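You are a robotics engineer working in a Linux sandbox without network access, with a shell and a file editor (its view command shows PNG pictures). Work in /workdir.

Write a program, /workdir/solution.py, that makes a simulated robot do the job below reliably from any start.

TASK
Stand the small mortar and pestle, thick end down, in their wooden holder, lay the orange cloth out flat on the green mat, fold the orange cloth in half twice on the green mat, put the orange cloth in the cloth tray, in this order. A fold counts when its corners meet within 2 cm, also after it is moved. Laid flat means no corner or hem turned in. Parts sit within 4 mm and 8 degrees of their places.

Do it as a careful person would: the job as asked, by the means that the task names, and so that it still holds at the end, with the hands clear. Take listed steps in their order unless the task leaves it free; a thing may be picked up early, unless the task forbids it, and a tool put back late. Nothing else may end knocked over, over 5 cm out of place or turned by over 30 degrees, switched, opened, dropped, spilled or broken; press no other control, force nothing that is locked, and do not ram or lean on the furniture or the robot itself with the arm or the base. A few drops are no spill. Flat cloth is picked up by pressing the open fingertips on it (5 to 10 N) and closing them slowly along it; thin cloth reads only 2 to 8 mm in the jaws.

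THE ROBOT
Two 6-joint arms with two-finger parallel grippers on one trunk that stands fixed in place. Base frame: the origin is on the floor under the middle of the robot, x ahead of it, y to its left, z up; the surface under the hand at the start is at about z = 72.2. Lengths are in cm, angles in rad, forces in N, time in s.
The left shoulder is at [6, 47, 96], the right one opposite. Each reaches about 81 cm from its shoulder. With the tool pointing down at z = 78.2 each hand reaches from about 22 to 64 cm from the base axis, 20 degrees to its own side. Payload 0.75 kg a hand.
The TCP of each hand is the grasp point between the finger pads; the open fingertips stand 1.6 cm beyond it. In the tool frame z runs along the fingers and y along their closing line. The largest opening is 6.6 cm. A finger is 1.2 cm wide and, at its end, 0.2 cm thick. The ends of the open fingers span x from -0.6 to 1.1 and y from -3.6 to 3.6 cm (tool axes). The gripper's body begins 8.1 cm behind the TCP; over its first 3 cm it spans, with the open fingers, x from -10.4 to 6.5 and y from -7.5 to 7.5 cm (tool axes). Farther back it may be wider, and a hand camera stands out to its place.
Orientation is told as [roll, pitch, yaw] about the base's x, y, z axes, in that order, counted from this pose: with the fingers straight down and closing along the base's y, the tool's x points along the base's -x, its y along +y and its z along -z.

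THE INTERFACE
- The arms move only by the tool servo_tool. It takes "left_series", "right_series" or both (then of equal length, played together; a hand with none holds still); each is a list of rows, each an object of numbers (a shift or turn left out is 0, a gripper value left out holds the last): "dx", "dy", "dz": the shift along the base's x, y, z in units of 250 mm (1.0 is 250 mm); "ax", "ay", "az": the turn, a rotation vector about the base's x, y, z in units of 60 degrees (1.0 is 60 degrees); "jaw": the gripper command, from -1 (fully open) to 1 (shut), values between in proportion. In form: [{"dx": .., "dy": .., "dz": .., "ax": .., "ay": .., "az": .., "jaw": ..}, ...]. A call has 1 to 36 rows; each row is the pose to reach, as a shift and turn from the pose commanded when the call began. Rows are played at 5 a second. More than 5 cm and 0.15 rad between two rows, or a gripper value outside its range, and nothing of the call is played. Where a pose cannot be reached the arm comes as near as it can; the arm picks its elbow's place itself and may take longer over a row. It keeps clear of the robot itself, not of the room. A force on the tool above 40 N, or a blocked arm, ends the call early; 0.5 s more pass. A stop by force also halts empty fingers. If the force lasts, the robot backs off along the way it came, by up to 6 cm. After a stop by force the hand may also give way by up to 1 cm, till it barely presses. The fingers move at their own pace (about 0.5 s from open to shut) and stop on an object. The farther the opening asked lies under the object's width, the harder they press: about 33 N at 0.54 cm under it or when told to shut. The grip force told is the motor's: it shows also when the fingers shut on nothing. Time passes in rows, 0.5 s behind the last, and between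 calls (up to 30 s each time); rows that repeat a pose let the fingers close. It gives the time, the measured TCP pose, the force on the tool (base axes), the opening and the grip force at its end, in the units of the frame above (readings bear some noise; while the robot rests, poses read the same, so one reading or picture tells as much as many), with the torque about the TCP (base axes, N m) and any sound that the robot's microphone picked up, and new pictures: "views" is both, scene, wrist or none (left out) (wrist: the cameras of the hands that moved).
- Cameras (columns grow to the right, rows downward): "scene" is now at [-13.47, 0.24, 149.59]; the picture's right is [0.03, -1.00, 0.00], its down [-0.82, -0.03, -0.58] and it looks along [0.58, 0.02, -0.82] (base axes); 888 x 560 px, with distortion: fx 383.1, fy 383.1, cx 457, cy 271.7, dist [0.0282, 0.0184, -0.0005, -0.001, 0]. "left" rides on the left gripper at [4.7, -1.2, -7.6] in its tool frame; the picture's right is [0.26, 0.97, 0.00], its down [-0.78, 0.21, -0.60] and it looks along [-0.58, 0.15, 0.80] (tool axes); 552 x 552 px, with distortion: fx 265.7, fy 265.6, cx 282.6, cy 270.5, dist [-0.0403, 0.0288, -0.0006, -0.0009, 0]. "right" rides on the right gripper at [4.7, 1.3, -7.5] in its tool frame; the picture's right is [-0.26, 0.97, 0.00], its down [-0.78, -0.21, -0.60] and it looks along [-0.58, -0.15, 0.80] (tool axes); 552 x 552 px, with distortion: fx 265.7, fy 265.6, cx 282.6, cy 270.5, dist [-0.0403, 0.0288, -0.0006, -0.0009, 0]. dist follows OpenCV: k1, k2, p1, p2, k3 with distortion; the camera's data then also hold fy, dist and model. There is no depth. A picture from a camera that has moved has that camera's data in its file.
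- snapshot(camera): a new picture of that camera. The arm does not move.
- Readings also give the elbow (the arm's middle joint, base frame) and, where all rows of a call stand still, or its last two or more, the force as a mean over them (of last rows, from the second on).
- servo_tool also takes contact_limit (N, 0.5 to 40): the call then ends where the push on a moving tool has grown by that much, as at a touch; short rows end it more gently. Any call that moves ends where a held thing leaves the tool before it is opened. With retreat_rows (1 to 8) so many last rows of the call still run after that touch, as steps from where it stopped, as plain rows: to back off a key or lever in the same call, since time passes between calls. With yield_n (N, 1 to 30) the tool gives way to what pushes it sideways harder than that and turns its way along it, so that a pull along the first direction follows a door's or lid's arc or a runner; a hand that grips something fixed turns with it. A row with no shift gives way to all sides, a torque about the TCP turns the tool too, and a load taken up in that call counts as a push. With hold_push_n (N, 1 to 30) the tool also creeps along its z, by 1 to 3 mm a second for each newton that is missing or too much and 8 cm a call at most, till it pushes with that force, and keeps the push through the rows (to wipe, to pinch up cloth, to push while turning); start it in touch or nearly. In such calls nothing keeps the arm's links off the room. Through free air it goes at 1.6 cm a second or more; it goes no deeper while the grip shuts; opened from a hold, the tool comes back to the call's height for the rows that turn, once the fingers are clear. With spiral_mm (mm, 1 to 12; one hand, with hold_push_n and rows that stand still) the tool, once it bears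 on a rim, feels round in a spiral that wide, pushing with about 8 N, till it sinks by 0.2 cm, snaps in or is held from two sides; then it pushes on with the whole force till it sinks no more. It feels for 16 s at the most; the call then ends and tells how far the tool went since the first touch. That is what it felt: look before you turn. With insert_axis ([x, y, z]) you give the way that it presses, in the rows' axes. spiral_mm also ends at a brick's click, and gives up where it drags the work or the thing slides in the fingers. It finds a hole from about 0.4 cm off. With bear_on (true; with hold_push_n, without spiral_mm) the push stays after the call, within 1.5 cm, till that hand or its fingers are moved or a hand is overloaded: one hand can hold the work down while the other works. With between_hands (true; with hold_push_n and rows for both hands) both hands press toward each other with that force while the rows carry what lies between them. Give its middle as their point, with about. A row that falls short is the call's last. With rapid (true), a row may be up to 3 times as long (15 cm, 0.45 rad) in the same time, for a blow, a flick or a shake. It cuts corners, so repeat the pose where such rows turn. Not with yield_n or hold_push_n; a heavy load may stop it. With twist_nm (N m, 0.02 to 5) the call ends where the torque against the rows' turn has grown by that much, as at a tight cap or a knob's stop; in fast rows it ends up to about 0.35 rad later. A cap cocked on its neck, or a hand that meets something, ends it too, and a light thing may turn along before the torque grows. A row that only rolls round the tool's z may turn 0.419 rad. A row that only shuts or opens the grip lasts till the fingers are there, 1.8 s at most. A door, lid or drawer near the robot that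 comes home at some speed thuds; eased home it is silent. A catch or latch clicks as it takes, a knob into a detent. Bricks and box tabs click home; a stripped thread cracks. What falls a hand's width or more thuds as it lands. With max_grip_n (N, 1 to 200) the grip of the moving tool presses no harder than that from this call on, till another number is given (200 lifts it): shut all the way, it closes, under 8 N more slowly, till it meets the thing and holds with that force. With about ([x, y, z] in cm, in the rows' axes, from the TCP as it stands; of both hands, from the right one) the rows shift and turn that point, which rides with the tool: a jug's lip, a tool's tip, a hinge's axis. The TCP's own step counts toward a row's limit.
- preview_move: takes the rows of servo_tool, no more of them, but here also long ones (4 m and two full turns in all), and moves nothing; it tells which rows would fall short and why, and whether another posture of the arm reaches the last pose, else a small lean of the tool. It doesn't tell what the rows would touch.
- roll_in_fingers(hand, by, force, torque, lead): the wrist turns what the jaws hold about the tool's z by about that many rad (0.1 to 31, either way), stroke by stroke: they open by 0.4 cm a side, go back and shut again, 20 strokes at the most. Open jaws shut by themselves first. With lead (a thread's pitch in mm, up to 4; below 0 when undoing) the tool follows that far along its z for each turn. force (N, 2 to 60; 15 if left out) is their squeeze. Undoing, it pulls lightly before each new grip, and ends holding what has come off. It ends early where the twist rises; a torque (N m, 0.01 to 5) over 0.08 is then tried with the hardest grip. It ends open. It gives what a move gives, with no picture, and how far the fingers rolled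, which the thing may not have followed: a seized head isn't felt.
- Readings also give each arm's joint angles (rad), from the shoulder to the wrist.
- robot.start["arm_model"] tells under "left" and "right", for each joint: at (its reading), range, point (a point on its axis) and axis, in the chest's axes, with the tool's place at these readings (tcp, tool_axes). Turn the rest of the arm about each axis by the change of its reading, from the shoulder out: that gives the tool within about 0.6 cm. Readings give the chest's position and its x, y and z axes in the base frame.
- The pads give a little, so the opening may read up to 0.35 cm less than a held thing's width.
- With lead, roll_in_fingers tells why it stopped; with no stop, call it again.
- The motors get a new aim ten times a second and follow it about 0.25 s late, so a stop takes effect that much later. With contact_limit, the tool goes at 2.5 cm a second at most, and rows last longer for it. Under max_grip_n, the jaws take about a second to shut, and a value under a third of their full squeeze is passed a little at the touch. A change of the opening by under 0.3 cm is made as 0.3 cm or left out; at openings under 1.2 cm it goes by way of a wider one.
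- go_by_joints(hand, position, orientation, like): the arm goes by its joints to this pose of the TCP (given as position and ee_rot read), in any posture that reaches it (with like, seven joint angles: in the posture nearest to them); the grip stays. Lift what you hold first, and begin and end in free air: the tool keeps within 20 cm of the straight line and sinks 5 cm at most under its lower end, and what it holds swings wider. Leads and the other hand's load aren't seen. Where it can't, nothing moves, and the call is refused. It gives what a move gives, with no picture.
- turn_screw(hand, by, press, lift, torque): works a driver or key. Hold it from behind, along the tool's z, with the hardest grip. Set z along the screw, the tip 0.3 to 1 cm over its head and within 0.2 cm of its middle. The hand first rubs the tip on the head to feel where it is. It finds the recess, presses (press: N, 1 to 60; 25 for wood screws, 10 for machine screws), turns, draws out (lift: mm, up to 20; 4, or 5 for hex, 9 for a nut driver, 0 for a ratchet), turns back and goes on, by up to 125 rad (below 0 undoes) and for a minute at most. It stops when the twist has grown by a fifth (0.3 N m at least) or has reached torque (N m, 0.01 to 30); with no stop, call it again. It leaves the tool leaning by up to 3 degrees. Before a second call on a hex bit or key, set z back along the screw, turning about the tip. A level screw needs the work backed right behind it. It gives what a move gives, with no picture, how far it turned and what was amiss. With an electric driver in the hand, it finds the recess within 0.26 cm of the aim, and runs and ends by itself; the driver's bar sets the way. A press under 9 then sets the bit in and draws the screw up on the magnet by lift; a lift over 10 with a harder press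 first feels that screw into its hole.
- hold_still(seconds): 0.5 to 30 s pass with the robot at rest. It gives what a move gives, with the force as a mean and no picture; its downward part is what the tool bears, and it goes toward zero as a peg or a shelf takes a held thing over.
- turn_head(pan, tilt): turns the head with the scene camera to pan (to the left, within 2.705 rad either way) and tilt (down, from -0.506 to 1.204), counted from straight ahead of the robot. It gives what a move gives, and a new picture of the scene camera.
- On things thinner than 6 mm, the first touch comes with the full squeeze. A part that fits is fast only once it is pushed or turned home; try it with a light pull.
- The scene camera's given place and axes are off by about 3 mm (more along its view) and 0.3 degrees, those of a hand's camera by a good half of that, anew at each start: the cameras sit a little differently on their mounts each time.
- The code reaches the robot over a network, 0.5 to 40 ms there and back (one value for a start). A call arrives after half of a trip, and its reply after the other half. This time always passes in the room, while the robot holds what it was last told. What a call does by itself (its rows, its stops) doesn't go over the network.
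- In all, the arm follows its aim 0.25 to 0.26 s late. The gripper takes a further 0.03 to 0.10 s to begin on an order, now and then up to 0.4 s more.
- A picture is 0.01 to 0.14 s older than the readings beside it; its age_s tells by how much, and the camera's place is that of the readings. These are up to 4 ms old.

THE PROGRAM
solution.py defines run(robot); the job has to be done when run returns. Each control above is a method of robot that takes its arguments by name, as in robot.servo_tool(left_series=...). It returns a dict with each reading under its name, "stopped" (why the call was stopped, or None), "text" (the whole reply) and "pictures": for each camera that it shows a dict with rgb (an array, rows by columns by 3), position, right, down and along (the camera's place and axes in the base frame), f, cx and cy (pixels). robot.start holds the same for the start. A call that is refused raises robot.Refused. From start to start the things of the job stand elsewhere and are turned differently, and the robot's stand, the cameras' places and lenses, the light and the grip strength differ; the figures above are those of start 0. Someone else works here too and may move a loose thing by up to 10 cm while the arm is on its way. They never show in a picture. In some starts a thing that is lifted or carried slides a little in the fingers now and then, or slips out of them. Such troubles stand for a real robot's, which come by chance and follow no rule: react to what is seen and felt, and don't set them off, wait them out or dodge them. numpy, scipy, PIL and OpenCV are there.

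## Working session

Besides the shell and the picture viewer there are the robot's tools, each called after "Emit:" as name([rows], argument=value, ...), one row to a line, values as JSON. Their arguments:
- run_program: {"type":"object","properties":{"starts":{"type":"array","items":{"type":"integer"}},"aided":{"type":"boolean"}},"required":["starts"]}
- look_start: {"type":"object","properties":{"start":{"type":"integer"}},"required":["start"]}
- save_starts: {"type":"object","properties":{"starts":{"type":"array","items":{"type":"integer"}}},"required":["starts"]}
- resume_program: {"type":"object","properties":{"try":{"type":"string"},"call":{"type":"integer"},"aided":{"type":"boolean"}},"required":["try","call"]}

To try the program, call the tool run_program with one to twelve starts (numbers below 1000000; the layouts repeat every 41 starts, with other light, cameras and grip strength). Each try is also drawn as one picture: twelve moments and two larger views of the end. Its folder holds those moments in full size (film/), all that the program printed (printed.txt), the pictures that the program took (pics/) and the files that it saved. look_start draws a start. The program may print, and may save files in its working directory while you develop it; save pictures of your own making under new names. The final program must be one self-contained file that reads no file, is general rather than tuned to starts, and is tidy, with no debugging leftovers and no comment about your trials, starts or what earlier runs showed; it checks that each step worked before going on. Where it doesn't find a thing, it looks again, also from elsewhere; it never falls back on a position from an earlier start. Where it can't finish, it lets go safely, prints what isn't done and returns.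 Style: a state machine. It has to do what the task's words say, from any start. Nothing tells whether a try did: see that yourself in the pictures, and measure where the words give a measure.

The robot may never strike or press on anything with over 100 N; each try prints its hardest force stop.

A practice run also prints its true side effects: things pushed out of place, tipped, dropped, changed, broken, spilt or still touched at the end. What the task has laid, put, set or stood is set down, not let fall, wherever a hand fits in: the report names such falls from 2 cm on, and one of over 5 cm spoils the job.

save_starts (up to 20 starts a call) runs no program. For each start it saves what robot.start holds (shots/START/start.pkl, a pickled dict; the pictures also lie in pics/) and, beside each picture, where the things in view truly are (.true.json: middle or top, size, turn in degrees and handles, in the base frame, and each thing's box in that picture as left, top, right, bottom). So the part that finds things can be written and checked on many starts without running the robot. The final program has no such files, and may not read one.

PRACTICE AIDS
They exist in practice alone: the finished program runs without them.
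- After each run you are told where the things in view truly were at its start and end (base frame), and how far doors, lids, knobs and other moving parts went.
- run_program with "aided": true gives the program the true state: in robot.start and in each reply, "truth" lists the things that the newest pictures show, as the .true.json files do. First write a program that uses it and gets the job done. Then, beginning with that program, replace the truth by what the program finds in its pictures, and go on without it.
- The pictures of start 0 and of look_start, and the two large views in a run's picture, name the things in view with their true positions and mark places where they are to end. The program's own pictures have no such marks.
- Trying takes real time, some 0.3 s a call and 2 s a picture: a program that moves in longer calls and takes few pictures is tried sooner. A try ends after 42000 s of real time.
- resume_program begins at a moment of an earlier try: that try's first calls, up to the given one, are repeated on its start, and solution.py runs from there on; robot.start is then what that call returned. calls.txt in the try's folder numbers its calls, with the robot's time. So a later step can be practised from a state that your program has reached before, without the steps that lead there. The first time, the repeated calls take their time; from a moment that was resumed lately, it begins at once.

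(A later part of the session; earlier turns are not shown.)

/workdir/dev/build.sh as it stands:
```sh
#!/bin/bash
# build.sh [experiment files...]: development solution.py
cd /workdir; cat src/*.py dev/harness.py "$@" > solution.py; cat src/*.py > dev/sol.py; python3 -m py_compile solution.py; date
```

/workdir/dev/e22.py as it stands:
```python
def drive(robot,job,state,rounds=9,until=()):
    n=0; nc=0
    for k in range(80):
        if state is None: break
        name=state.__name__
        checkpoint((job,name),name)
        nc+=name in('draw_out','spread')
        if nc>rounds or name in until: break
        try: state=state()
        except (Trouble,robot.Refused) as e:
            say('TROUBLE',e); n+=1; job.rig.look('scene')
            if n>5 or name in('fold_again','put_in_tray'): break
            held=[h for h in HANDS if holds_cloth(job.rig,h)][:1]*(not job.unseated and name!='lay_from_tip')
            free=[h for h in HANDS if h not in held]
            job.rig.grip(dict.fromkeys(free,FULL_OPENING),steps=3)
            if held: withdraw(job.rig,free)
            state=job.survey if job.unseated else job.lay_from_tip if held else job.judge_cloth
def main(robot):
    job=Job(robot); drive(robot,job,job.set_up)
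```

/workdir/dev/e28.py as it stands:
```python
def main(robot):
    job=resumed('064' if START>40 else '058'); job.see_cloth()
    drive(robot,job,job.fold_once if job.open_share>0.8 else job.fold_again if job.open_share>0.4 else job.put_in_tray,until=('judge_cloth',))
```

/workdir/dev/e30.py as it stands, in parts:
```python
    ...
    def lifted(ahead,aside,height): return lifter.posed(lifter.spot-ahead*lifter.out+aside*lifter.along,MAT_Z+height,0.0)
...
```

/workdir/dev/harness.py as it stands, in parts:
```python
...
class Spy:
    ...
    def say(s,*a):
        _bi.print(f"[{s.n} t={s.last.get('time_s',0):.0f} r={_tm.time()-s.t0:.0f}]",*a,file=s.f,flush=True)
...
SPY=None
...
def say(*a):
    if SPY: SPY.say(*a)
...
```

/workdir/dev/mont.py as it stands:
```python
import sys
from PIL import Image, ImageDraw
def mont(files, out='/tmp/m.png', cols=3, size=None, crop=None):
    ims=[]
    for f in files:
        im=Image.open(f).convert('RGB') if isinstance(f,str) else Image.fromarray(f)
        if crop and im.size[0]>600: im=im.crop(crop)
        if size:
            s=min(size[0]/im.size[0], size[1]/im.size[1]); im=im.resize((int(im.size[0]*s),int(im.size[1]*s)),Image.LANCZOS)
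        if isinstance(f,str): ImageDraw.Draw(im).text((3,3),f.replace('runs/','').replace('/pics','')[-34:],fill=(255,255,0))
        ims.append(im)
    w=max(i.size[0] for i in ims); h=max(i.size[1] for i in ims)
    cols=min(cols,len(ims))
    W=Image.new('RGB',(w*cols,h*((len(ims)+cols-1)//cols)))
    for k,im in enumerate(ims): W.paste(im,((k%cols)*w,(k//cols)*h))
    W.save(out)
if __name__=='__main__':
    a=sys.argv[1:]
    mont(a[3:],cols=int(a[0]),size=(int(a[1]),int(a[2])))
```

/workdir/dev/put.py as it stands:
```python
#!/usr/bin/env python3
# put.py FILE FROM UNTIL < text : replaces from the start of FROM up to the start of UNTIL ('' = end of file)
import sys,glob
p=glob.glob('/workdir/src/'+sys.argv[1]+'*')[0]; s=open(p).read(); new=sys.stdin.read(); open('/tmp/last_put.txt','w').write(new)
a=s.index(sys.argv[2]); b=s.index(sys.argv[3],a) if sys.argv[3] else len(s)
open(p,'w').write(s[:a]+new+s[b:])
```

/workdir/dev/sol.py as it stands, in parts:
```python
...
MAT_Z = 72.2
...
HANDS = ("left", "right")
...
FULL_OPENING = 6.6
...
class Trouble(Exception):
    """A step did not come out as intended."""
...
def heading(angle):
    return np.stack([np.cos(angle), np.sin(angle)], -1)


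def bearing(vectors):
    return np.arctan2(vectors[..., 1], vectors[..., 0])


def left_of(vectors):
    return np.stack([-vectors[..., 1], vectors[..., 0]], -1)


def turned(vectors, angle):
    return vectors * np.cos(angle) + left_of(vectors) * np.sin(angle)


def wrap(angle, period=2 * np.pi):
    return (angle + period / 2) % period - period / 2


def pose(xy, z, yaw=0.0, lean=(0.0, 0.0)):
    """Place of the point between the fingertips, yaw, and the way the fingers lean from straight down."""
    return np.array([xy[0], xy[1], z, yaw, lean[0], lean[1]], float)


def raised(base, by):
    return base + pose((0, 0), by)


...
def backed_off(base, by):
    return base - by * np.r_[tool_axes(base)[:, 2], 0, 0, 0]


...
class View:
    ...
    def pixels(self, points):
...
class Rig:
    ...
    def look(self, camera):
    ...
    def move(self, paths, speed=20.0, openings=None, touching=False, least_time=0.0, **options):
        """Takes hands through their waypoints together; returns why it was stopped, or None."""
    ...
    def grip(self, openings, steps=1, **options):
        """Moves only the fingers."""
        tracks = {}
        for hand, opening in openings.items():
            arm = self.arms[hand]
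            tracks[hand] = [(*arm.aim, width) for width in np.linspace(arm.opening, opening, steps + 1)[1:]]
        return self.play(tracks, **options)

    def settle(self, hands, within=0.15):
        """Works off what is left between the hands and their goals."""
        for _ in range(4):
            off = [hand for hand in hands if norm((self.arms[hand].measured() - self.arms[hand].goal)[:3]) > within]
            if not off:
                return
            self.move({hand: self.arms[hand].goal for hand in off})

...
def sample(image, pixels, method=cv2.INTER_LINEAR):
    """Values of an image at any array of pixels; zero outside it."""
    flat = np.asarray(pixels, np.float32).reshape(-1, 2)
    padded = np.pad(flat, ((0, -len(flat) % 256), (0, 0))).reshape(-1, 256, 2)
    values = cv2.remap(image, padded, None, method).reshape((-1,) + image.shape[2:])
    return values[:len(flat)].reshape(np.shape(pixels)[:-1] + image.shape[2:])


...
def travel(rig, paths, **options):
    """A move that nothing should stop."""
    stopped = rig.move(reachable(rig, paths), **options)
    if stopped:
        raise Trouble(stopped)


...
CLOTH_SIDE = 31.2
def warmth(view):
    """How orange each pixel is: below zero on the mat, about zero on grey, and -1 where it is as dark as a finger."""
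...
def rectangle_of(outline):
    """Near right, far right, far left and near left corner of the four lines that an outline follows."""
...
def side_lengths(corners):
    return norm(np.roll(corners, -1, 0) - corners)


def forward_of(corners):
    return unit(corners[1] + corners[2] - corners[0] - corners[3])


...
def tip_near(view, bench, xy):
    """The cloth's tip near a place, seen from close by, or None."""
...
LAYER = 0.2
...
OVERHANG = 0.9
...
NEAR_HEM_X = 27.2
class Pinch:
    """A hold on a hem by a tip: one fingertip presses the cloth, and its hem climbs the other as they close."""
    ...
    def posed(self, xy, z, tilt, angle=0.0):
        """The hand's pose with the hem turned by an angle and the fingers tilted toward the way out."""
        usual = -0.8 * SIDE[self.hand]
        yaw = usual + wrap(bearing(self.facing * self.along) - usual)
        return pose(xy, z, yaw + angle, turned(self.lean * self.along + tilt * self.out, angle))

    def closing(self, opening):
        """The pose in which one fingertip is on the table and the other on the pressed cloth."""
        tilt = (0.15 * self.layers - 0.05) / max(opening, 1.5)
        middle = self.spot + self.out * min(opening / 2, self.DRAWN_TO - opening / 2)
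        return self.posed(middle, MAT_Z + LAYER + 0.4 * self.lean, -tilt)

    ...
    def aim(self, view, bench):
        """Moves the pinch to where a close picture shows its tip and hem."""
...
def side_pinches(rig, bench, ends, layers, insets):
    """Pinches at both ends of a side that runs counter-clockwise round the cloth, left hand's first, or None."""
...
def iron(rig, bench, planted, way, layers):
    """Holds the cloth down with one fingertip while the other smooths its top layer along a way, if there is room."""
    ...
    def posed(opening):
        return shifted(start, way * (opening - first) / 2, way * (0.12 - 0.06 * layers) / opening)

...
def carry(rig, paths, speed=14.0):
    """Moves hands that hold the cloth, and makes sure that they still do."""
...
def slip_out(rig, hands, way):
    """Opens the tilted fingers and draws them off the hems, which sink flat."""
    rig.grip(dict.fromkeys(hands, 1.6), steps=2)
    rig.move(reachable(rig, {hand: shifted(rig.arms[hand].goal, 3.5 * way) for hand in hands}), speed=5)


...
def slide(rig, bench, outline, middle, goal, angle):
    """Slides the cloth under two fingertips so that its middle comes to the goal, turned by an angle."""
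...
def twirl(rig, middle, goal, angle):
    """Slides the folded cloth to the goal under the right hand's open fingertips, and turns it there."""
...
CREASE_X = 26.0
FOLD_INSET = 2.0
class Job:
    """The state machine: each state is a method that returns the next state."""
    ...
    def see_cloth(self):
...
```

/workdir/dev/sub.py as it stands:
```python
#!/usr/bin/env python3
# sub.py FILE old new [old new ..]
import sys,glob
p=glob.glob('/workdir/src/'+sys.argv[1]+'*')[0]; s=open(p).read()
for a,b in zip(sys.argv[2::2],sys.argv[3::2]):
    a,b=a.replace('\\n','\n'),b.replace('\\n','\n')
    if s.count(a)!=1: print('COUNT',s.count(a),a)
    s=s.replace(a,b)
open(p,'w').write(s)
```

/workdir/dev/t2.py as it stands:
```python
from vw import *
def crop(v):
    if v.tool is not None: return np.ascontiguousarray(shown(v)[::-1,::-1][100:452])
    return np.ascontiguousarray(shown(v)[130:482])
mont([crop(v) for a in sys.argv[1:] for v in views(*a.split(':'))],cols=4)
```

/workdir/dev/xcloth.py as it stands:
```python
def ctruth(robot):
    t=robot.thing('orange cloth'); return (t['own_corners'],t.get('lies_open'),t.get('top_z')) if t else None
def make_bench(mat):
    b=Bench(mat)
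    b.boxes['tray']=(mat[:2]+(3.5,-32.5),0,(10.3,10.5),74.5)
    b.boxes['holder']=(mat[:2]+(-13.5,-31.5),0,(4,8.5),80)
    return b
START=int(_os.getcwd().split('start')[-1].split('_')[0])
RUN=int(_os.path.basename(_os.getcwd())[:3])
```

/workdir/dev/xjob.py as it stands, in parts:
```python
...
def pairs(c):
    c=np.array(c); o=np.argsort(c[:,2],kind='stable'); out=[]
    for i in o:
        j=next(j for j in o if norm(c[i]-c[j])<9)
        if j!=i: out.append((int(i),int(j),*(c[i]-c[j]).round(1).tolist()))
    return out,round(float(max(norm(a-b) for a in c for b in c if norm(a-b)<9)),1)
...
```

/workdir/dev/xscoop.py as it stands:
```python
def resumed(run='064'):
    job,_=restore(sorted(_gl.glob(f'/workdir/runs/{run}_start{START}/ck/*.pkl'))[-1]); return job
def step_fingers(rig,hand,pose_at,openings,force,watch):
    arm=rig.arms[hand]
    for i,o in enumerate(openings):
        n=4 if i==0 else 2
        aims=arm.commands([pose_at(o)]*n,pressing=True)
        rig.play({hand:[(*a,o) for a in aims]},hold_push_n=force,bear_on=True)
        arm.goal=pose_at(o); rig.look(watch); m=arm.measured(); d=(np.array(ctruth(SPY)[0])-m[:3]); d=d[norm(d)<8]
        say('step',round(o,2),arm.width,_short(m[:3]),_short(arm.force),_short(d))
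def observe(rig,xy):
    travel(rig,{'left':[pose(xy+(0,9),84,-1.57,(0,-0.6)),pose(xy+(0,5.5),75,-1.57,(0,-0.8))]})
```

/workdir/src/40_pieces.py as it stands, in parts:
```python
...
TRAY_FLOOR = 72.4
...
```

```bash
cd /workdir/dev; cat ../runs/079*/log.txt | cut -c1-220 | grep -v carry | tail -n +3; python3 t2.py '079*:*left'
```

```text
[6 t=367 r=18]   slide   <378> [43.42, 4.12] [45.2, 0.0] 0.02 -> None 
[7 t=367 r=19] LOOK 503 [[31.86, 15.66, 32.17, 15.77], [-0.42, -0.21, -0.03, -0.91]] ([[61.1, 6.8, 73.0], [30.6, 6.9, 74.1], [30.7, 9.2, 72.3], [61.5, 7.5, 72.3]], 0.51, 74.1)
[7 t=367 r=19] PAIRS [(0, 3, -0.4, -0.7, 0.7), (1, 2, -0.1, -2.3, 1.8)] 2.9
[9 t=371 r=23]   tip_near   [28.55, -6.17] -> [28.11, -6.08] 
[12 t=382 r=46]   work_fingers  0.0 5.0 -> None ([('r', 0.42, None)], [2.6])
[13 t=383 r=50]   take_hems   [('P', 'r', [29.47, -4.33], [-1.0, 0.04], 0.26, -1)] -> None 
[16 t=388 r=64]   tip_near   [29.17, 9.58] -> [29.71, 9.21] 
[18 t=390 r=69]   tip_near   [29.71, 9.21] -> [29.11, 8.59] 
[18 t=390 r=69] 5.0 ([[60.6, 6.4, 73.0], [31.0, 6.7, 75.2], [30.1, 8.7, 73.1], [61.1, 7.2, 72.3]], 0.48, 78.2)
[20 t=391 r=72]   tip_near   [29.11, 8.59] -> [29.0, 7.54] 
[20 t=391 r=72] 6.25 ([[60.6, 6.5, 73.0], [31.3, 6.3, 75.7], [30.0, 8.0, 73.5], [61.0, 7.2, 72.3]], 0.46, 79.5)
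[20 t=391 r=72] room True True [30.27, 3.58]
[25 t=396 r=86] ([[60.6, 6.5, 73.0], [32.4, 6.8, 75.9], [30.3, 8.2, 73.9], [61.0, 7.2, 72.3]], 0.46, 79.7)
[27 t=397 r=91] ([[60.6, 6.5, 73.0], [32.5, 6.9, 75.9], [30.6, 8.6, 74.2], [61.0, 7.2, 72.3]], 0.49, 76.1)
[31 t=401 r=101] [('l', 0.21, (1, [2.7, 2.1, -3.2])), ('r', 0.28, None)] ([[60.4, 6.6, 73.0], [32.6, 6.9, 76.2], [30.6, 8.5, 74.7], [60.8, 7.3, 72.3]], 0.48, 76.4)
[35 t=403 r=111] [('l', 0.21, (1, [2.7, 2.3, -4.4])), ('r', 0.28, None)] ([[60.6, 6.4, 73.0], [38.4, 8.0, 83.5], [37.4, 8.7, 83.4], [61.0, 7.1, 72.3]], 0.39, 83.8)
[35 t=403 r=111] end
```

View /tmp/m.png

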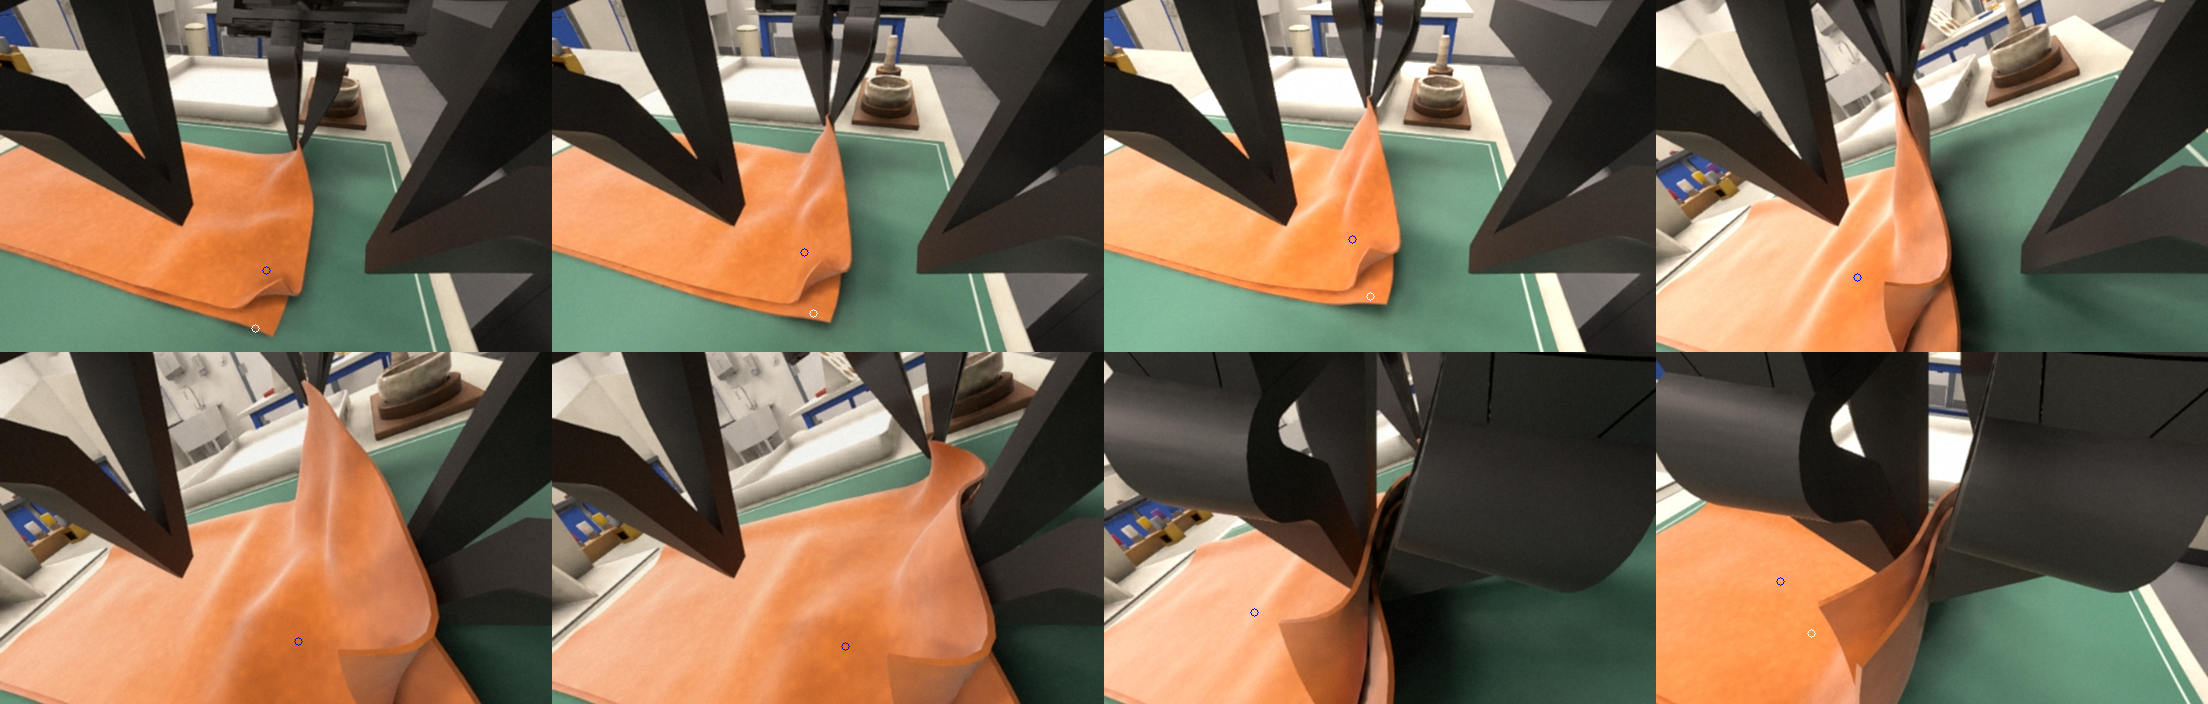

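```bash
cd /workdir
python3 dev/sub.py 60 'OVERHANG = 0.9\n' 'OVERHANG = 0.9\nDEEP_OVERHANG = 2.4\n' 'NEAR_HEM_X = 27.2\n' 'NEAR_HEM_X = 27.2\nNEAR_END_X = 29.6\n' \
 'self.layers, self.bite = layers, BITE' 'self.layers, self.bite, self.overhang = layers, BITE, OVERHANG' \
 '    def fits(self, rig' '    def as_ramp(self, xy, height, opening=FULL_OPENING):\n        """The pose in which the outer fingertip is in a place and its finger slopes, with the inner one above."""\n        middle = self.posed(xy, MAT_Z + height, -0.55)\n        across = tool_axes(middle)[:, 1]\n        middle[:3] += across * np.sign(across[2]) * opening / 2\n        return middle\n\n    def lifted(self, inward, height):\n        return self.posed(self.spot - inward * self.out, MAT_Z + height, 0.0)\n\n    def fits(self, rig'
python3 dev/put.py 60 'def take_hems' '            if not pinch.fits(rig, bench, 0.7' <<'E'
def hover_over(rig, bench, pinches):
    """Brings the open hands above their pinches and aims these from there."""
    hovers = {pinch.hand: backed_off(pinch.closing(pinch.opening), 7) for pinch in pinches}
    travel(rig, {hand: [raised(hover, np.clip(rig.arms[hand].goal[2] - hover[2], 0, 5)), hover]
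                 for hand, hover in hovers.items()}, openings=dict.fromkeys(hovers, FULL_OPENING))
    for pinch in pinches:
        pinch.aim(rig.look(pinch.hand), bench)


def take_hems(rig, bench, pinches):
    """Pinches hems and lifts them a little; a hand that comes up empty tries again with a larger bite."""
    for _ in range(4):
        hover_over(rig, bench, pinches)
        for pinch in pinches:
E
python3 dev/put.py 60 'def left_behind' 'def drop_hems' <<'E'
def take_both_layers(rig, bench, corners):
    """Takes the near end of the once folded cloth by both corners, and returns the pinches.

    The right hand lifts the closed corner till the hems are taut, and the left slips a finger under both of them.
    """
    ahead = forward_of(corners)
    opened = Pinch("left", corners[3], -left_of(ahead), -ahead, 2, 3.9)
    closed = Pinch("right", corners[0], left_of(ahead), -ahead, 2, 1.5)
    opened.lean, closed.lean, closed.facing = 0.25, 0.26, -1
    take_hems(rig, bench, [closed])
    closed.lean = 0.45
    carry(rig, {"right": closed.lifted(0.5, 2.8)}, speed=8)
    hover_over(rig, bench, [opened])
    tip = opened.tip
    for height in np.arange(5.0, 12.6, 1.25):
        carry(rig, {"right": closed.lifted(0.7 * height - 1, height)}, speed=8)
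        tip = tip_near(rig.look("left"), bench, tip)
        if tip is None:
            raise Trouble("the open corner is not in sight")
        if (tip - opened.tip) @ opened.along > 1.3:
            break
    beside = tip + opened.along * 0.31 * ((rig.arms["right"].goal[:2] - tip) @ opened.along)
    before, under = beside - ahead, beside + ahead * ((opened.hem - beside) @ ahead + DEEP_OVERHANG)
    travel(rig, {"left": [opened.as_ramp(before - opened.along, 5), opened.as_ramp(before, 2.5),
                          opened.as_ramp(before, 0.6)]}, speed=8)
    travel(rig, {"left": opened.as_ramp(under + 0.3 * ahead, 0.6)}, speed=5)
    carry(rig, {"right": [closed.lifted(1.5, 4.5), closed.lifted(1.0, 2.5)]}, speed=8)
    rig.move({"left": opened.as_ramp(under, 0.8, 0.0)}, openings={"left": 0.0}, least_time=2)
    rig.grip({"left": 0.0}, steps=2)
    opened.overhang = DEEP_OVERHANG
    carry(rig, {pinch.hand: pinch.lifted(5.0, 10.0 - pinch.overhang) for pinch in (opened, closed)}, speed=8)
    if left_behind(rig.look("left"), opened):
        raise Trouble("one layer of the cloth was left behind")
    return opened, closed


def left_behind(view, pinch):
    """Whether cloth still lies where a lifted hem has been."""
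    places = pinch.hem + np.mgrid[-3:0:0.2, -3:4:0.2].reshape(2, -1).T @ [pinch.out, pinch.along]
    return np.sum(sample(warmth(view), view.pixels(np.insert(places, 2, MAT_Z, axis=-1))) > 0.3) > 15


E
python3 dev/put.py 80 '    def line_up' '    def centre_on_mat' <<'E'
    def line_up(self, leeway):
        """Slides the flat or once folded cloth till it runs ahead from a near side where the hands have room."""
        for _ in range(4):
            corners = rectangle_of(self.outline)
            lengths, angle = side_lengths(corners), -bearing(forward_of(corners))
            if lengths[0] < 0.7 * lengths[1]:
                angle += np.pi / 2
            folded = lengths.min() < 0.7 * lengths.max()
            near, length, lane = (NEAR_END_X, lengths.max(), 0.0) if folded else (NEAR_HEM_X, lengths[0], self.lane(2))
            if -0.9 < corners[:, 0].min() - near < leeway and abs(angle) < 0.12 and abs(corners.mean(0)[1] - lane) < 3:
                return corners
            slide(self.rig, self.bench, self.outline, corners.mean(0), np.array([near + length / 2, lane]), angle)
            self.see_cloth()
        raise Trouble("the cloth does not slide into place")

E
python3 dev/put.py 80 '    def fold(self' '    def put_in_tray' <<'E'
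    def fold(self, pinches, ahead):
        """Draws the cloth in by its lifted near hem, and takes that over to the far hem."""
        rig, layers = self.rig, pinches[0].layers
        middle = (pinches[0].spot + pinches[1].spot) / 2
        back = middle[0] - CREASE_X
        creases = np.array([pinch.spot - (back + (pinch.spot - middle) @ ahead) * ahead for pinch in pinches])

        def through(stations):
            paths = {pinch.hand: [] for pinch in pinches}
            for (pinch, crease), (gone, height, tilt) in product(zip(pinches, creases), stations):
                share = 1 - (pinch.overhang - OVERHANG) / np.hypot(gone, height)
                paths[pinch.hand].append(pinch.posed(crease + share * gone * ahead, MAT_Z + layers * LAYER + share * height, tilt))
            return paths

        carry(rig, through([(back, 10.0, 0.0), (-2.5 - layers, 18.0, -0.1), (0.0, 13.5, -0.15)]), speed=10)
        expected = [crease + pinch.tip - pinch.hem + CLOTH_SIDE / 2 * ahead for pinch, crease in zip(pinches, creases)]
        seen = [tip_near(rig.look(pinch.hand), self.bench, place) for pinch, place in zip(pinches, expected)]
        misses = np.array([tip - place for tip, place in zip(seen, expected) if tip is not None])
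        if not len(misses):
            raise Trouble("the far corners are not in sight")
        aside = (misses[0] if layers > 1 else misses.mean(0)) @ left_of(ahead)
        creases += aside * left_of(ahead) + np.outer(misses @ ahead, ahead)
        carry(rig, through([(4.0, 10.3, 0.15), (9.2, 5.8, 0.6), (13.4, 2.8, 0.8)]), speed=10)
        rig.settle(HANDS, 0.25)
        slip_out(rig, HANDS, ahead)

    def fold_once(self):
        corners = self.line_up(4.0)
        pinches = side_pinches(self.rig, self.bench, corners[[3, 0]], 1, [FOLD_INSET] * 2)
        if pinches is None:
            raise Trouble("the near hem is out of reach")
        take_hems(self.rig, self.bench, pinches)
        self.fold(pinches, forward_of(corners))
        self.iron_corners((1, 2), 2)
        return self.fold_again

    def fold_again(self):
        corners = self.line_up(1.5)
        self.fold(take_both_layers(self.rig, self.bench, corners), forward_of(corners))
        self.iron_corners((2,), 2)
        return self.put_in_tray

    def iron_corners(self, which, layers):
        corners = rectangle_of(self.see_cloth())
        for i in which:
            way = turned(forward_of(corners), 0.6 if i == 2 else -0.6)
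            iron(self.rig, self.bench, corners[i] - 7 * way, way, layers)
        self.see_cloth()

E
python3 dev/sub.py 80 'FOLD_INSET = 2.0' 'FOLD_INSET = 1.6' '[], [], False\n' '[], [], 0\n        self.pinches = None\n'
cat >> dev/xjob.py <<'E'
def _ic(self,which,layers,f=Job.iron_corners):
    f(self,which,layers); c=rectangle_of(self.outline)
    ps={('left' if i==2 else 'right'):pose(c[i]+(-1.5,-1.5 if i==2 else 1.5),MAT_Z+7,(-2.2 if i==2 else 2.2)) for i in which}
    travel(self.rig,ps)
    for h in ps: self.rig.look(h)
    say('corner pictures')
Job.iron_corners=_ic
E
dev/build.sh dev/xcloth.py dev/xjob.py dev/xscoop.py dev/e22.py dev/e28.py; grep -n "def lookout" -A8 src/*.py
```

```text
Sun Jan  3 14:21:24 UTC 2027
src/45_stand.py:8:def lookout(hand, place, aside=0.0):
src/45_stand.py-9-    return pose(place[:2] + (1.5, aside), LOOKOUT_Z, -0.26 * SIDE[hand])
src/45_stand.py-10-
src/45_stand.py-11-
src/45_stand.py-12-def views_round(rig, place):
src/45_stand.py-13-    """Pictures of a place from either side of it."""
src/45_stand.py-14-    hand = "left" if place[1] > 4 else "right"
src/45_stand.py-15-    withdraw(rig, [OTHER[hand]])
src/45_stand.py-16-    views = []
```

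Emit:
resume_program(try="064_start60", call=215, aided=true)

```text
start 60: the program ran to its end; ended at 457 s after 79 calls; force stops 0; side effects: none; picture: runs/080_start60/film.png
truly, at the start (base frame, cm): small cream mortar middle [31.7, 38.6, 73.7], turned -101.0 degrees; small cream pestle middle [24.6, 43.0, 75.5], turned 28.0 degrees; orange cloth middle [49.9, 42.3, 74.0], its own corners [[54.8, 37.2, 72.1], [45.3, 35.6, 72.1], [49.2, 44.4, 76.5], [55.6, 54.3, 72.1]], 24% lying open; green mat top [41.5, 8.0, 72.2], turned -90.0 degrees; cloth tray top [45.0, -24.5, 72.4], turned -90.0 degrees; wooden mortar holder middle [28.0, -23.5, 73.7], turned -90.0 degrees; cloth tray middle [45.0, -24.5, 73.2], turned -90.0 degrees
truly, at the end (base frame, cm): small cream mortar middle [28.1, -19.4, 74.5], turned -100.0 degrees; small cream pestle middle [28.1, -28.5, 76.3], turned 24.0 degrees; orange cloth middle [38.3, 1.3, 72.6], its own corners [[45.3, 8.9, 72.6], [44.4, 9.7, 72.3], [43.8, 10.1, 73.4], [45.8, 8.7, 72.3]], 27% lying open; green mat top [41.5, 8.0, 72.2], turned -90.0 degrees; cloth tray top [45.0, -24.5, 72.4], turned -90.0 degrees; cloth tray middle [45.0, -24.5, 73.2], turned -90.0 degrees; wooden mortar holder middle [28.1, -23.7, 73.7], turned -90.0 degrees; leaflet middle [76.1, 11.0, 85.3], turned 90.0 degrees
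```

```bash
cd /workdir; dev/lg '080*' 'LOOK|PAIRS|TROUBLE|tip_near|left_b|slip_out|work_f|Error|iron|checkp' 150;  python3 dev/vw.py 6 330 '080*:*scene'
```

```text
== 080_start60
[1 t=306 r=1] LOOK 996 [[31.26, 31.51, 31.63, 31.79], [-0.45, -0.05, -0.37, -0.71]] [[29.1, -8.5, 72.3], [28.4, 23.0, 72.3], [59.5, 23.2, 72.5], [60.5
[1 t=306 r=1] checkpoint fold_once
[3 t=310 r=4] tip_near [27.25, 23.7] -> [27.54, 23.08] 
[4 t=310 r=5] tip_near [28.14, -8.08] -> [28.13, -7.94] 
[7 t=321 r=36] work_fingers 0.0 5.0 -> None ['l', 0.21, 1, [0.9, 0.8, -0.1], 'r', 0.17, 0, [2.3, -1.1, -1.4]], [2.6, 2.6]
[10 t=326 r=51] tip_near [41.64, 23.32] -> [39.84, 24.49] 
[11 t=326 r=52] tip_near [42.06, -7.69] -> [41.85, -6.47] 
[18 t=334 r=77] slip_out ['left', 'right'] [1.0, 0.02] -> None [[42.8, -6.3, 72.7], [40.8, 24.2, 73.7], [40.9, 24.3, 72.3], [42.7, -6.8, 72.3]], 0.51,
[20 t=338 r=80] LOOK 490 [[16.23, 31.59, 14.73, 32.17], [-1.23, -0.4, -0.29, -0.21]] [[42.8, -6.3, 72.7], [40.8, 24.2, 73.7], [40.9, 24.3, 72.3], [42.
[20 t=338 r=80] PAIRS [0, 3, 0.1, 0.5, 0.4, 1, 2, -0.1, -0.1, 1.4] 1.4
[23 t=348 r=99] work_fingers 6.6 3.0 -> None ['r', 6.54, None], []
[24 t=349 r=102] iron [36.54, -2.74] [0.86, -0.52] 2 -> None 
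[28 t=361 r=122] work_fingers 6.6 3.0 -> None ['l', 6.61, 2, [-2.7, 2.5, 0.0]], []
[29 t=362 r=125] iron [35.14, 20.91] [0.79, 0.61] 2 -> None 
[31 t=365 r=128] LOOK 490 [[16.08, 31.79, 14.92, 31.82], [-1.19, -0.29, -0.46, -0.28]] [[47.3, -8.0, 72.6], [41.2, 21.9, 73.7], [41.3, 22.2, 72.3], [4
[31 t=365 r=128] PAIRS [0, 3, 0.1, 0.5, 0.3, 1, 2, -0.1, -0.3, 1.4] 1.4
[34 t=369 r=131] checkpoint fold_again
[40 t=385 r=156] LOOK 502 [[31.86, 16.03, 31.58, 15.75], [-0.99, -0.28, -0.33, -0.89]] [[61.5, 7.1, 72.6], [31.4, 6.5, 73.7], [31.3, 6.8, 72.3], [62.0
[40 t=385 r=156] PAIRS [0, 3, -0.5, 0.2, 0.3, 1, 2, 0.1, -0.3, 1.4] 1.4
[42 t=389 r=159] tip_near [29.75, -8.26] -> [29.37, -7.84] 
[45 t=400 r=185] work_fingers 0.0 5.0 -> None ['r', 0.32, None], [2.6]
[49 t=406 r=201] tip_near [30.27, 7.48] -> [28.87, 5.91] 
[51 t=408 r=206] tip_near [28.87, 5.91] -> [29.11, 5.02] 
[53 t=409 r=209] tip_near [29.11, 5.02] -> [29.16, 4.11] 
[60 t=420 r=237] left_behind 'P', 'l', [30.17, 2.0], [-1.0, 0.01], 0.25, 1 -> False 
[62 t=423 r=249] tip_near [41.62, 5.81] -> [41.13, 6.57] 
[63 t=423 r=250] tip_near [41.55, -7.94] -> [43.13, -9.15] 
[67 t=430 r=275] slip_out ['left', 'right'] [1.0, -0.01] -> None [[41.7, 6.4, 72.7], [40.8, 7.0, 72.3], [40.2, 7.4, 73.6], [42.3, 6.2, 72.3]], 0.27, 7
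[69 t=435 r=279] LOOK 257 [[15.7, 17.16, 15.67, 15.98], [-0.56, -0.92, -0.89, -0.6]] [[41.7, 6.4, 72.7], [40.8, 7.0, 72.3], [40.2, 7.4, 73.6], [42.3, 
[69 t=435 r=279] PAIRS [3, 1, 1.5, -0.8, 0.0, 0, 1, 0.9, -0.6, 0.4, 2, 1, -0.6, 0.4, 1.3] 2.7
[72 t=444 r=306] work_fingers 6.6 3.0 -> None ['l', 6.51, 2, [-0.4, 7.5, -0.8]], []
[73 t=446 r=311] iron [36.12, 3.23] [0.73, 0.68] 2 -> None 
[75 t=449 r=314] LOOK 257 [[15.61, 17.43, 15.79, 15.87], [-0.62, -0.85, -0.96, -0.57]] [[45.3, 8.9, 72.6], [44.4, 9.7, 72.3], [43.8, 10.1, 73.4], [45.
[75 t=449 r=314] PAIRS [3, 1, 1.4, -1.0, 0.0, 0, 1, 0.9, -0.8, 0.3, 2, 1, -0.6, 0.4, 1.1] 2.7
[77 t=453 r=317] checkpoint put_in_tray
[78 t=457 r=319] TROUBLE a hand fell short
```

View /tmp/m.png

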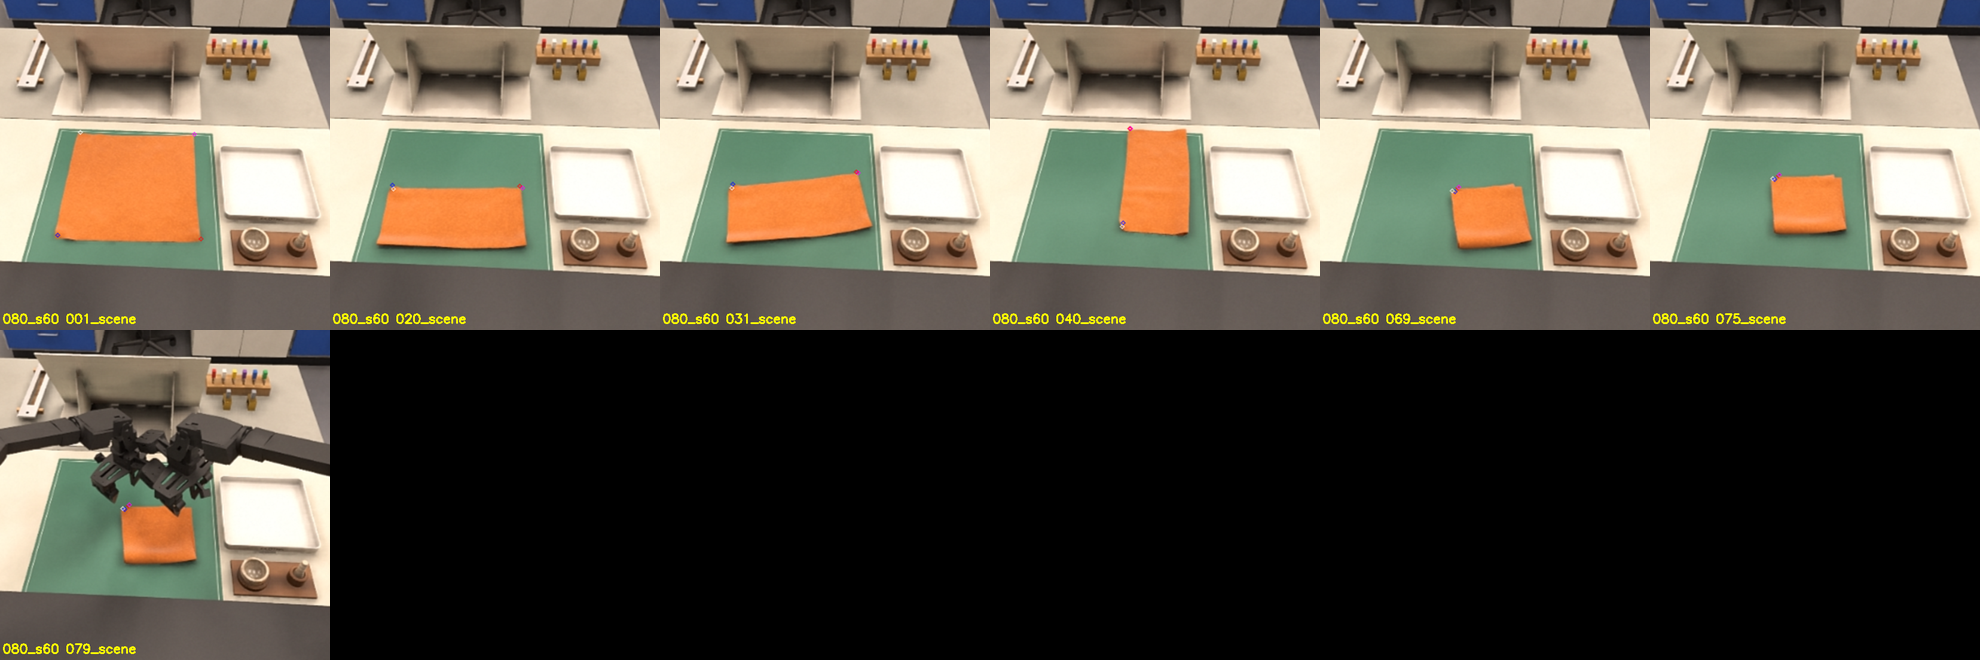

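```bash
cd /workdir; dev/lg '080*' 'carry' 150 | tail -4
python3 dev/sub.py 60 'way * (0.12 - 0.06 * layers) / opening' 'way * 0.1 * layers / max(opening, 2.0)' \
 '-ahead, 2, 3.9)' '-ahead, 2, 3.6)' \
 '    hover_over(rig, bench, [opened])\n    tip = opened.tip\n' '    hover_over(rig, bench, [opened])\n    tip = opened.tip\n    drawn = ((tip - closed.tip) @ opened.along + side_lengths(corners)[3]) * opened.along\n' \
 '    before, under = beside - ahead, beside + ahead * ((opened.hem - beside) @ ahead + DEEP_OVERHANG)\n' '    before, under = beside - ahead, beside + ahead * ((opened.hem - beside) @ ahead + DEEP_OVERHANG)\n    opened.tip, opened.hem, opened.overhang = opened.tip - drawn, opened.hem - drawn, DEEP_OVERHANG\n' \
 'opened.as_ramp(under + 0.3 * ahead, 0.6)' 'opened.as_ramp(under, 0.6)' \
 '    rig.move({"left": opened.as_ramp(under, 0.8, 0.0)}' '    travel(rig, {"left": opened.as_ramp(opened.hem + (DEEP_OVERHANG + 0.3) * ahead, 0.6)}, speed=5)\n    rig.move({"left": opened.as_ramp(opened.hem + DEEP_OVERHANG * ahead, 0.8, 0.0)}' \
 '    opened.overhang = DEEP_OVERHANG\n' ''
python3 dev/sub.py 80 '(13.4, 2.8, 0.8)' '(12.3 + 1.1 * layers, 2.8, 0.8)'
sed -i "s/    say('corner pictures')/    say('corner pictures'); withdraw(self.rig)/" dev/xjob.py
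sed -i "s/name!='lay_from_tip'/name not in('lay_from_tip',)/" dev/e22.py
dev/build.sh dev/xcloth.py dev/xjob.py dev/xscoop.py dev/e22.py dev/e28.py
```

```text
[56 t=414 r=222] carry -> None ['r', 0.28, None]
[59 t=420 r=236] carry -> None ['l', 0.24, 1, [2.6, 2.5, -2.5], 'r', 0.28, None]
[61 t=423 r=248] carry -> None ['l', 0.24, 1, [3.2, 1.5, -2.4], 'r', 0.28, None]
[64 t=426 r=261] carry -> None ['l', 0.24, 1, [2.6, 2.1, -2.8], 'r', 0.28, None]
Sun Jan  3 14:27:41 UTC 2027
```

Emit:
resume_program(try="064_start60", call=215, aided=true)

```text
start 60: the program ran to its end; ended at 520 s after 96 calls; force stops 0; side effects: none; picture: runs/081_start60/film.png
truly, at the start (base frame, cm): small cream mortar middle [31.7, 38.6, 73.7], turned -101.0 degrees; small cream pestle middle [24.6, 43.0, 75.5], turned 28.0 degrees; orange cloth middle [49.9, 42.3, 74.0], its own corners [[54.8, 37.2, 72.1], [45.3, 35.6, 72.1], [49.2, 44.4, 76.5], [55.6, 54.3, 72.1]], 24% lying open; green mat top [41.5, 8.0, 72.2], turned -90.0 degrees; cloth tray top [45.0, -24.5, 72.4], turned -90.0 degrees; wooden mortar holder middle [28.0, -23.5, 73.7], turned -90.0 degrees; cloth tray middle [45.0, -24.5, 73.2], turned -90.0 degrees
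truly, at the end (base frame, cm): small cream mortar middle [28.1, -19.4, 74.5], turned -100.0 degrees; small cream pestle middle [28.1, -28.5, 76.3], turned 24.0 degrees; orange cloth middle [46.1, -23.6, 72.9], its own corners [[39.1, -15.4, 72.7], [39.4, -15.2, 72.7], [38.7, -17.7, 73.4], [39.1, -15.7, 72.5]], 26% lying open; green mat top [41.5, 8.0, 72.2], turned -90.0 degrees; cloth tray top [45.0, -24.5, 72.4], turned -90.0 degrees; wooden mortar holder middle [28.1, -23.7, 73.7], turned -90.0 degrees; cloth tray middle [45.0, -24.5, 73.2], turned -90.0 degrees
```

```bash
cd /workdir; dev/lg '081*' 'PAIRS|TROUBLE|tip_near|left_b|work_f|Error|checkp' 130; dev/lg '081*' 'carry' 100 | tail -6;  python3 dev/vw.py 6 330 '081*:*scene'
```

```text
== 081_start60
[1 t=306 r=1] checkpoint fold_once
[3 t=310 r=4] tip_near [27.25, 23.7] -> [27.55, 23.07] 
[4 t=310 r=5] tip_near [28.14, -8.08] -> [28.19, -7.93] 
[7 t=321 r=37] work_fingers 0.0 5.0 -> None ['l', 0.21, 1, [1.2, 0.9, -0.2], 'r', 0.7, 0, [2.6, -0.3, 0.0]], [2.6, 2.6]
[10 t=326 r=54] tip_near [41.64, 23.31] -> [41.58, 25.51] 
[11 t=326 r=54] tip_near [42.06, -7.69] -> [43.91, -5.07] 
[18 t=347 r=99] PAIRS [0, 3, -0.1, 0.4, 0.6, 1, 2, -1.0, 0.1, 1.5] 1.8
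[21 t=357 r=120] work_fingers 6.6 3.0 -> None ['r', 6.61, 0, [-0.7, -3.9, -0.0]], []
[26 t=370 r=140] work_fingers 6.6 3.0 -> None ['l', 6.61, 2, [-1.4, 3.7, 0.3]], []
[29 t=374 r=146] PAIRS [0, 3, -0.2, 0.3, 0.5, 1, 2, -0.3, 0.5, 1.0] 1.2
[33 t=383 r=152] checkpoint fold_again
[39 t=398 r=180] PAIRS [0, 3, -0.4, -0.1, 0.5, 1, 2, -0.5, -0.4, 1.1] 1.3
[41 t=402 r=183] tip_near [29.5, -7.95] -> [29.02, -7.73] 
[44 t=413 r=209] work_fingers 0.0 5.0 -> None ['r', 0.66, None], [2.6]
[48 t=419 r=230] tip_near [29.69, 7.85] -> [29.49, 7.95] 
[50 t=421 r=236] tip_near [29.49, 7.95] -> [30.02, 7.07] 
[52 t=422 r=240] tip_near [30.02, 7.07] -> [30.04, 6.16] 
[60 t=434 r=285] left_behind 'P', 'l', [30.39, 4.47], [-1.0, -0.0], 0.25, 1 -> False 
[62 t=438 r=301] tip_near [42.0, 8.07] -> [41.48, 9.24] 
[63 t=438 r=302] tip_near [41.5, -7.73] -> [42.72, -6.28] 
[72 t=452 r=346] PAIRS [0, 3, -0.4, -0.1, 0.2, 1, 3, 0.1, -0.3, 0.2, 2, 3, -0.7, -0.1, 1.0] 1.2
[75 t=462 r=371] work_fingers 6.6 3.0 -> None ['l', 6.54, 0, [-0.5, 2.6, 0.2]], []
[78 t=466 r=379] PAIRS [0, 3, -0.4, -0.1, 0.2, 1, 3, 0.1, -0.2, 0.3, 2, 3, -0.4, 0.2, 1.0] 1.1
[81 t=475 r=385] checkpoint put_in_tray
[87 t=490 r=429] PAIRS [0, 3, 0.1, -0.3, 0.2, 1, 3, 0.1, 0.1, 0.3, 2, 3, -0.3, -0.5, 0.9] 1.1
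[90 t=506 r=475] work_fingers 0.0 6.0 -> None ['r', 0.77, None], []
[94 t=517 r=525] work_fingers 6.6 3.0 -> None ['r', 6.54, None], []
[96 t=520 r=533] PAIRS [0, 3, 0.0, 0.3, 0.2, 1, 3, 0.3, 0.5, 0.2, 2, 3, -0.4, -2.0, 0.9] 2.7
[55 t=427 r=257] carry -> None ['r', 0.21, None]
[59 t=434 r=284] carry -> None ['l', 0.24, 2, [2.5, 0.6, -2.4], 'r', 0.21, None]
[61 t=438 r=300] carry -> None ['l', 0.24, 2, [2.6, 0.5, -2.2], 'r', 0.21, None]
[64 t=441 r=315] carry -> None ['l', 0.24, 2, [2.4, 0.6, -3.0], 'r', 0.21, None]
[92 t=508 r=484] carry -> None ['r', 0.42, None]
[93 t=512 r=501] carry -> None ['r', 0.42, None]
```

View /tmp/m.png

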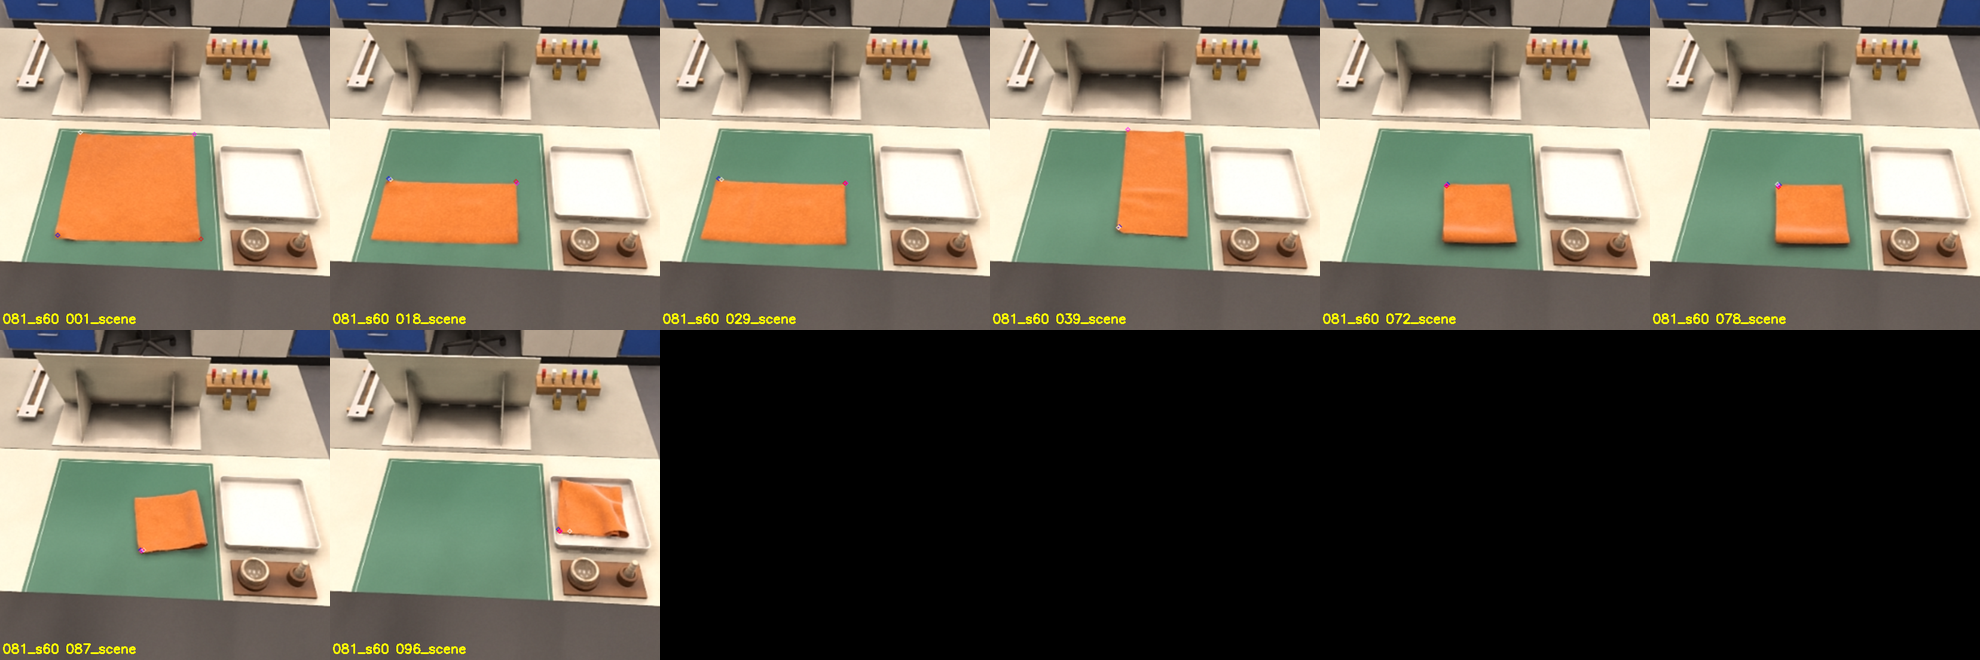

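```bash
cd /workdir; grep -n "TRAY_" src/40_pieces.py | head -5; cat > dev/e32.py <<'E'
def P(tag): say(tag,*pairs(ctruth(SPY)[0]))
def main(robot):
    job=resumed(); rig,bench=job.rig,job.bench
    tray,_,half,rim=bench.boxes['tray']
    c=rectangle_of(job.see_cloth())
    way=heading(-np.pi/2+0.42); entry=tray+(-3.5,half[1]); mid=entry-15.5*way
    twirl(rig,c.mean(0),mid,wrap(bearing(way)-bearing(c[0]-c[2]))+0.1)
    job.see_cloth()
    tip=tip_near(rig.look('scene'),bench,mid+11*way)
    p=Pinch('right',tip,left_of(way),way,3,0.0); p.bite=3.0
    take_hems(rig,bench,[p]); rig.look('right'); P('pinched')
    def at(xy,z,a): return p.posed(xy,z,0.0,a)
    carry(rig,{'right':[at(entry-2.5*way,rim+1.5,0),at(entry+2*way,rim+1.5,0)]},speed=8); rig.look('scene'); P('rim')
    carry(rig,{'right':[at(tray+(0.5,-2),rim+1.5,0.1)]},speed=8); rig.look('scene'); P('mid')
    carry(rig,{'right':[at(tray+(3.5,-6),rim+1,0.35),at(tray+(7,-7.3),TRAY_FLOOR+1.2,0.45)]},speed=8); rig.look('scene'); P('end')
    rig.grip({'right':2.0},steps=2); travel(rig,{'right':raised(rig.arms['right'].goal,5)},speed=8)
    job.see_cloth()
E
dev/build.sh dev/xcloth.py dev/xjob.py dev/xscoop.py dev/e32.py
```

```text
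8:TRAY_HALF = np.array([10.05, 10.3])
9:TRAY_FLOOR = 72.4
10:TRAY_RIM = 74.5
100:    grid = grid_round(bench.mat[:2] - (0, 30), (15, 15), 0.25, (TRAY_RIM + TRAY_FLOOR) / 2)
101:    walls = (MAT_NORMALS[:, None] + np.linspace(-0.9, 0.9, 30)[:, None] * left_of(MAT_NORMALS)[:, None]) * TRAY_HALF
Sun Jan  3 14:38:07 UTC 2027
```

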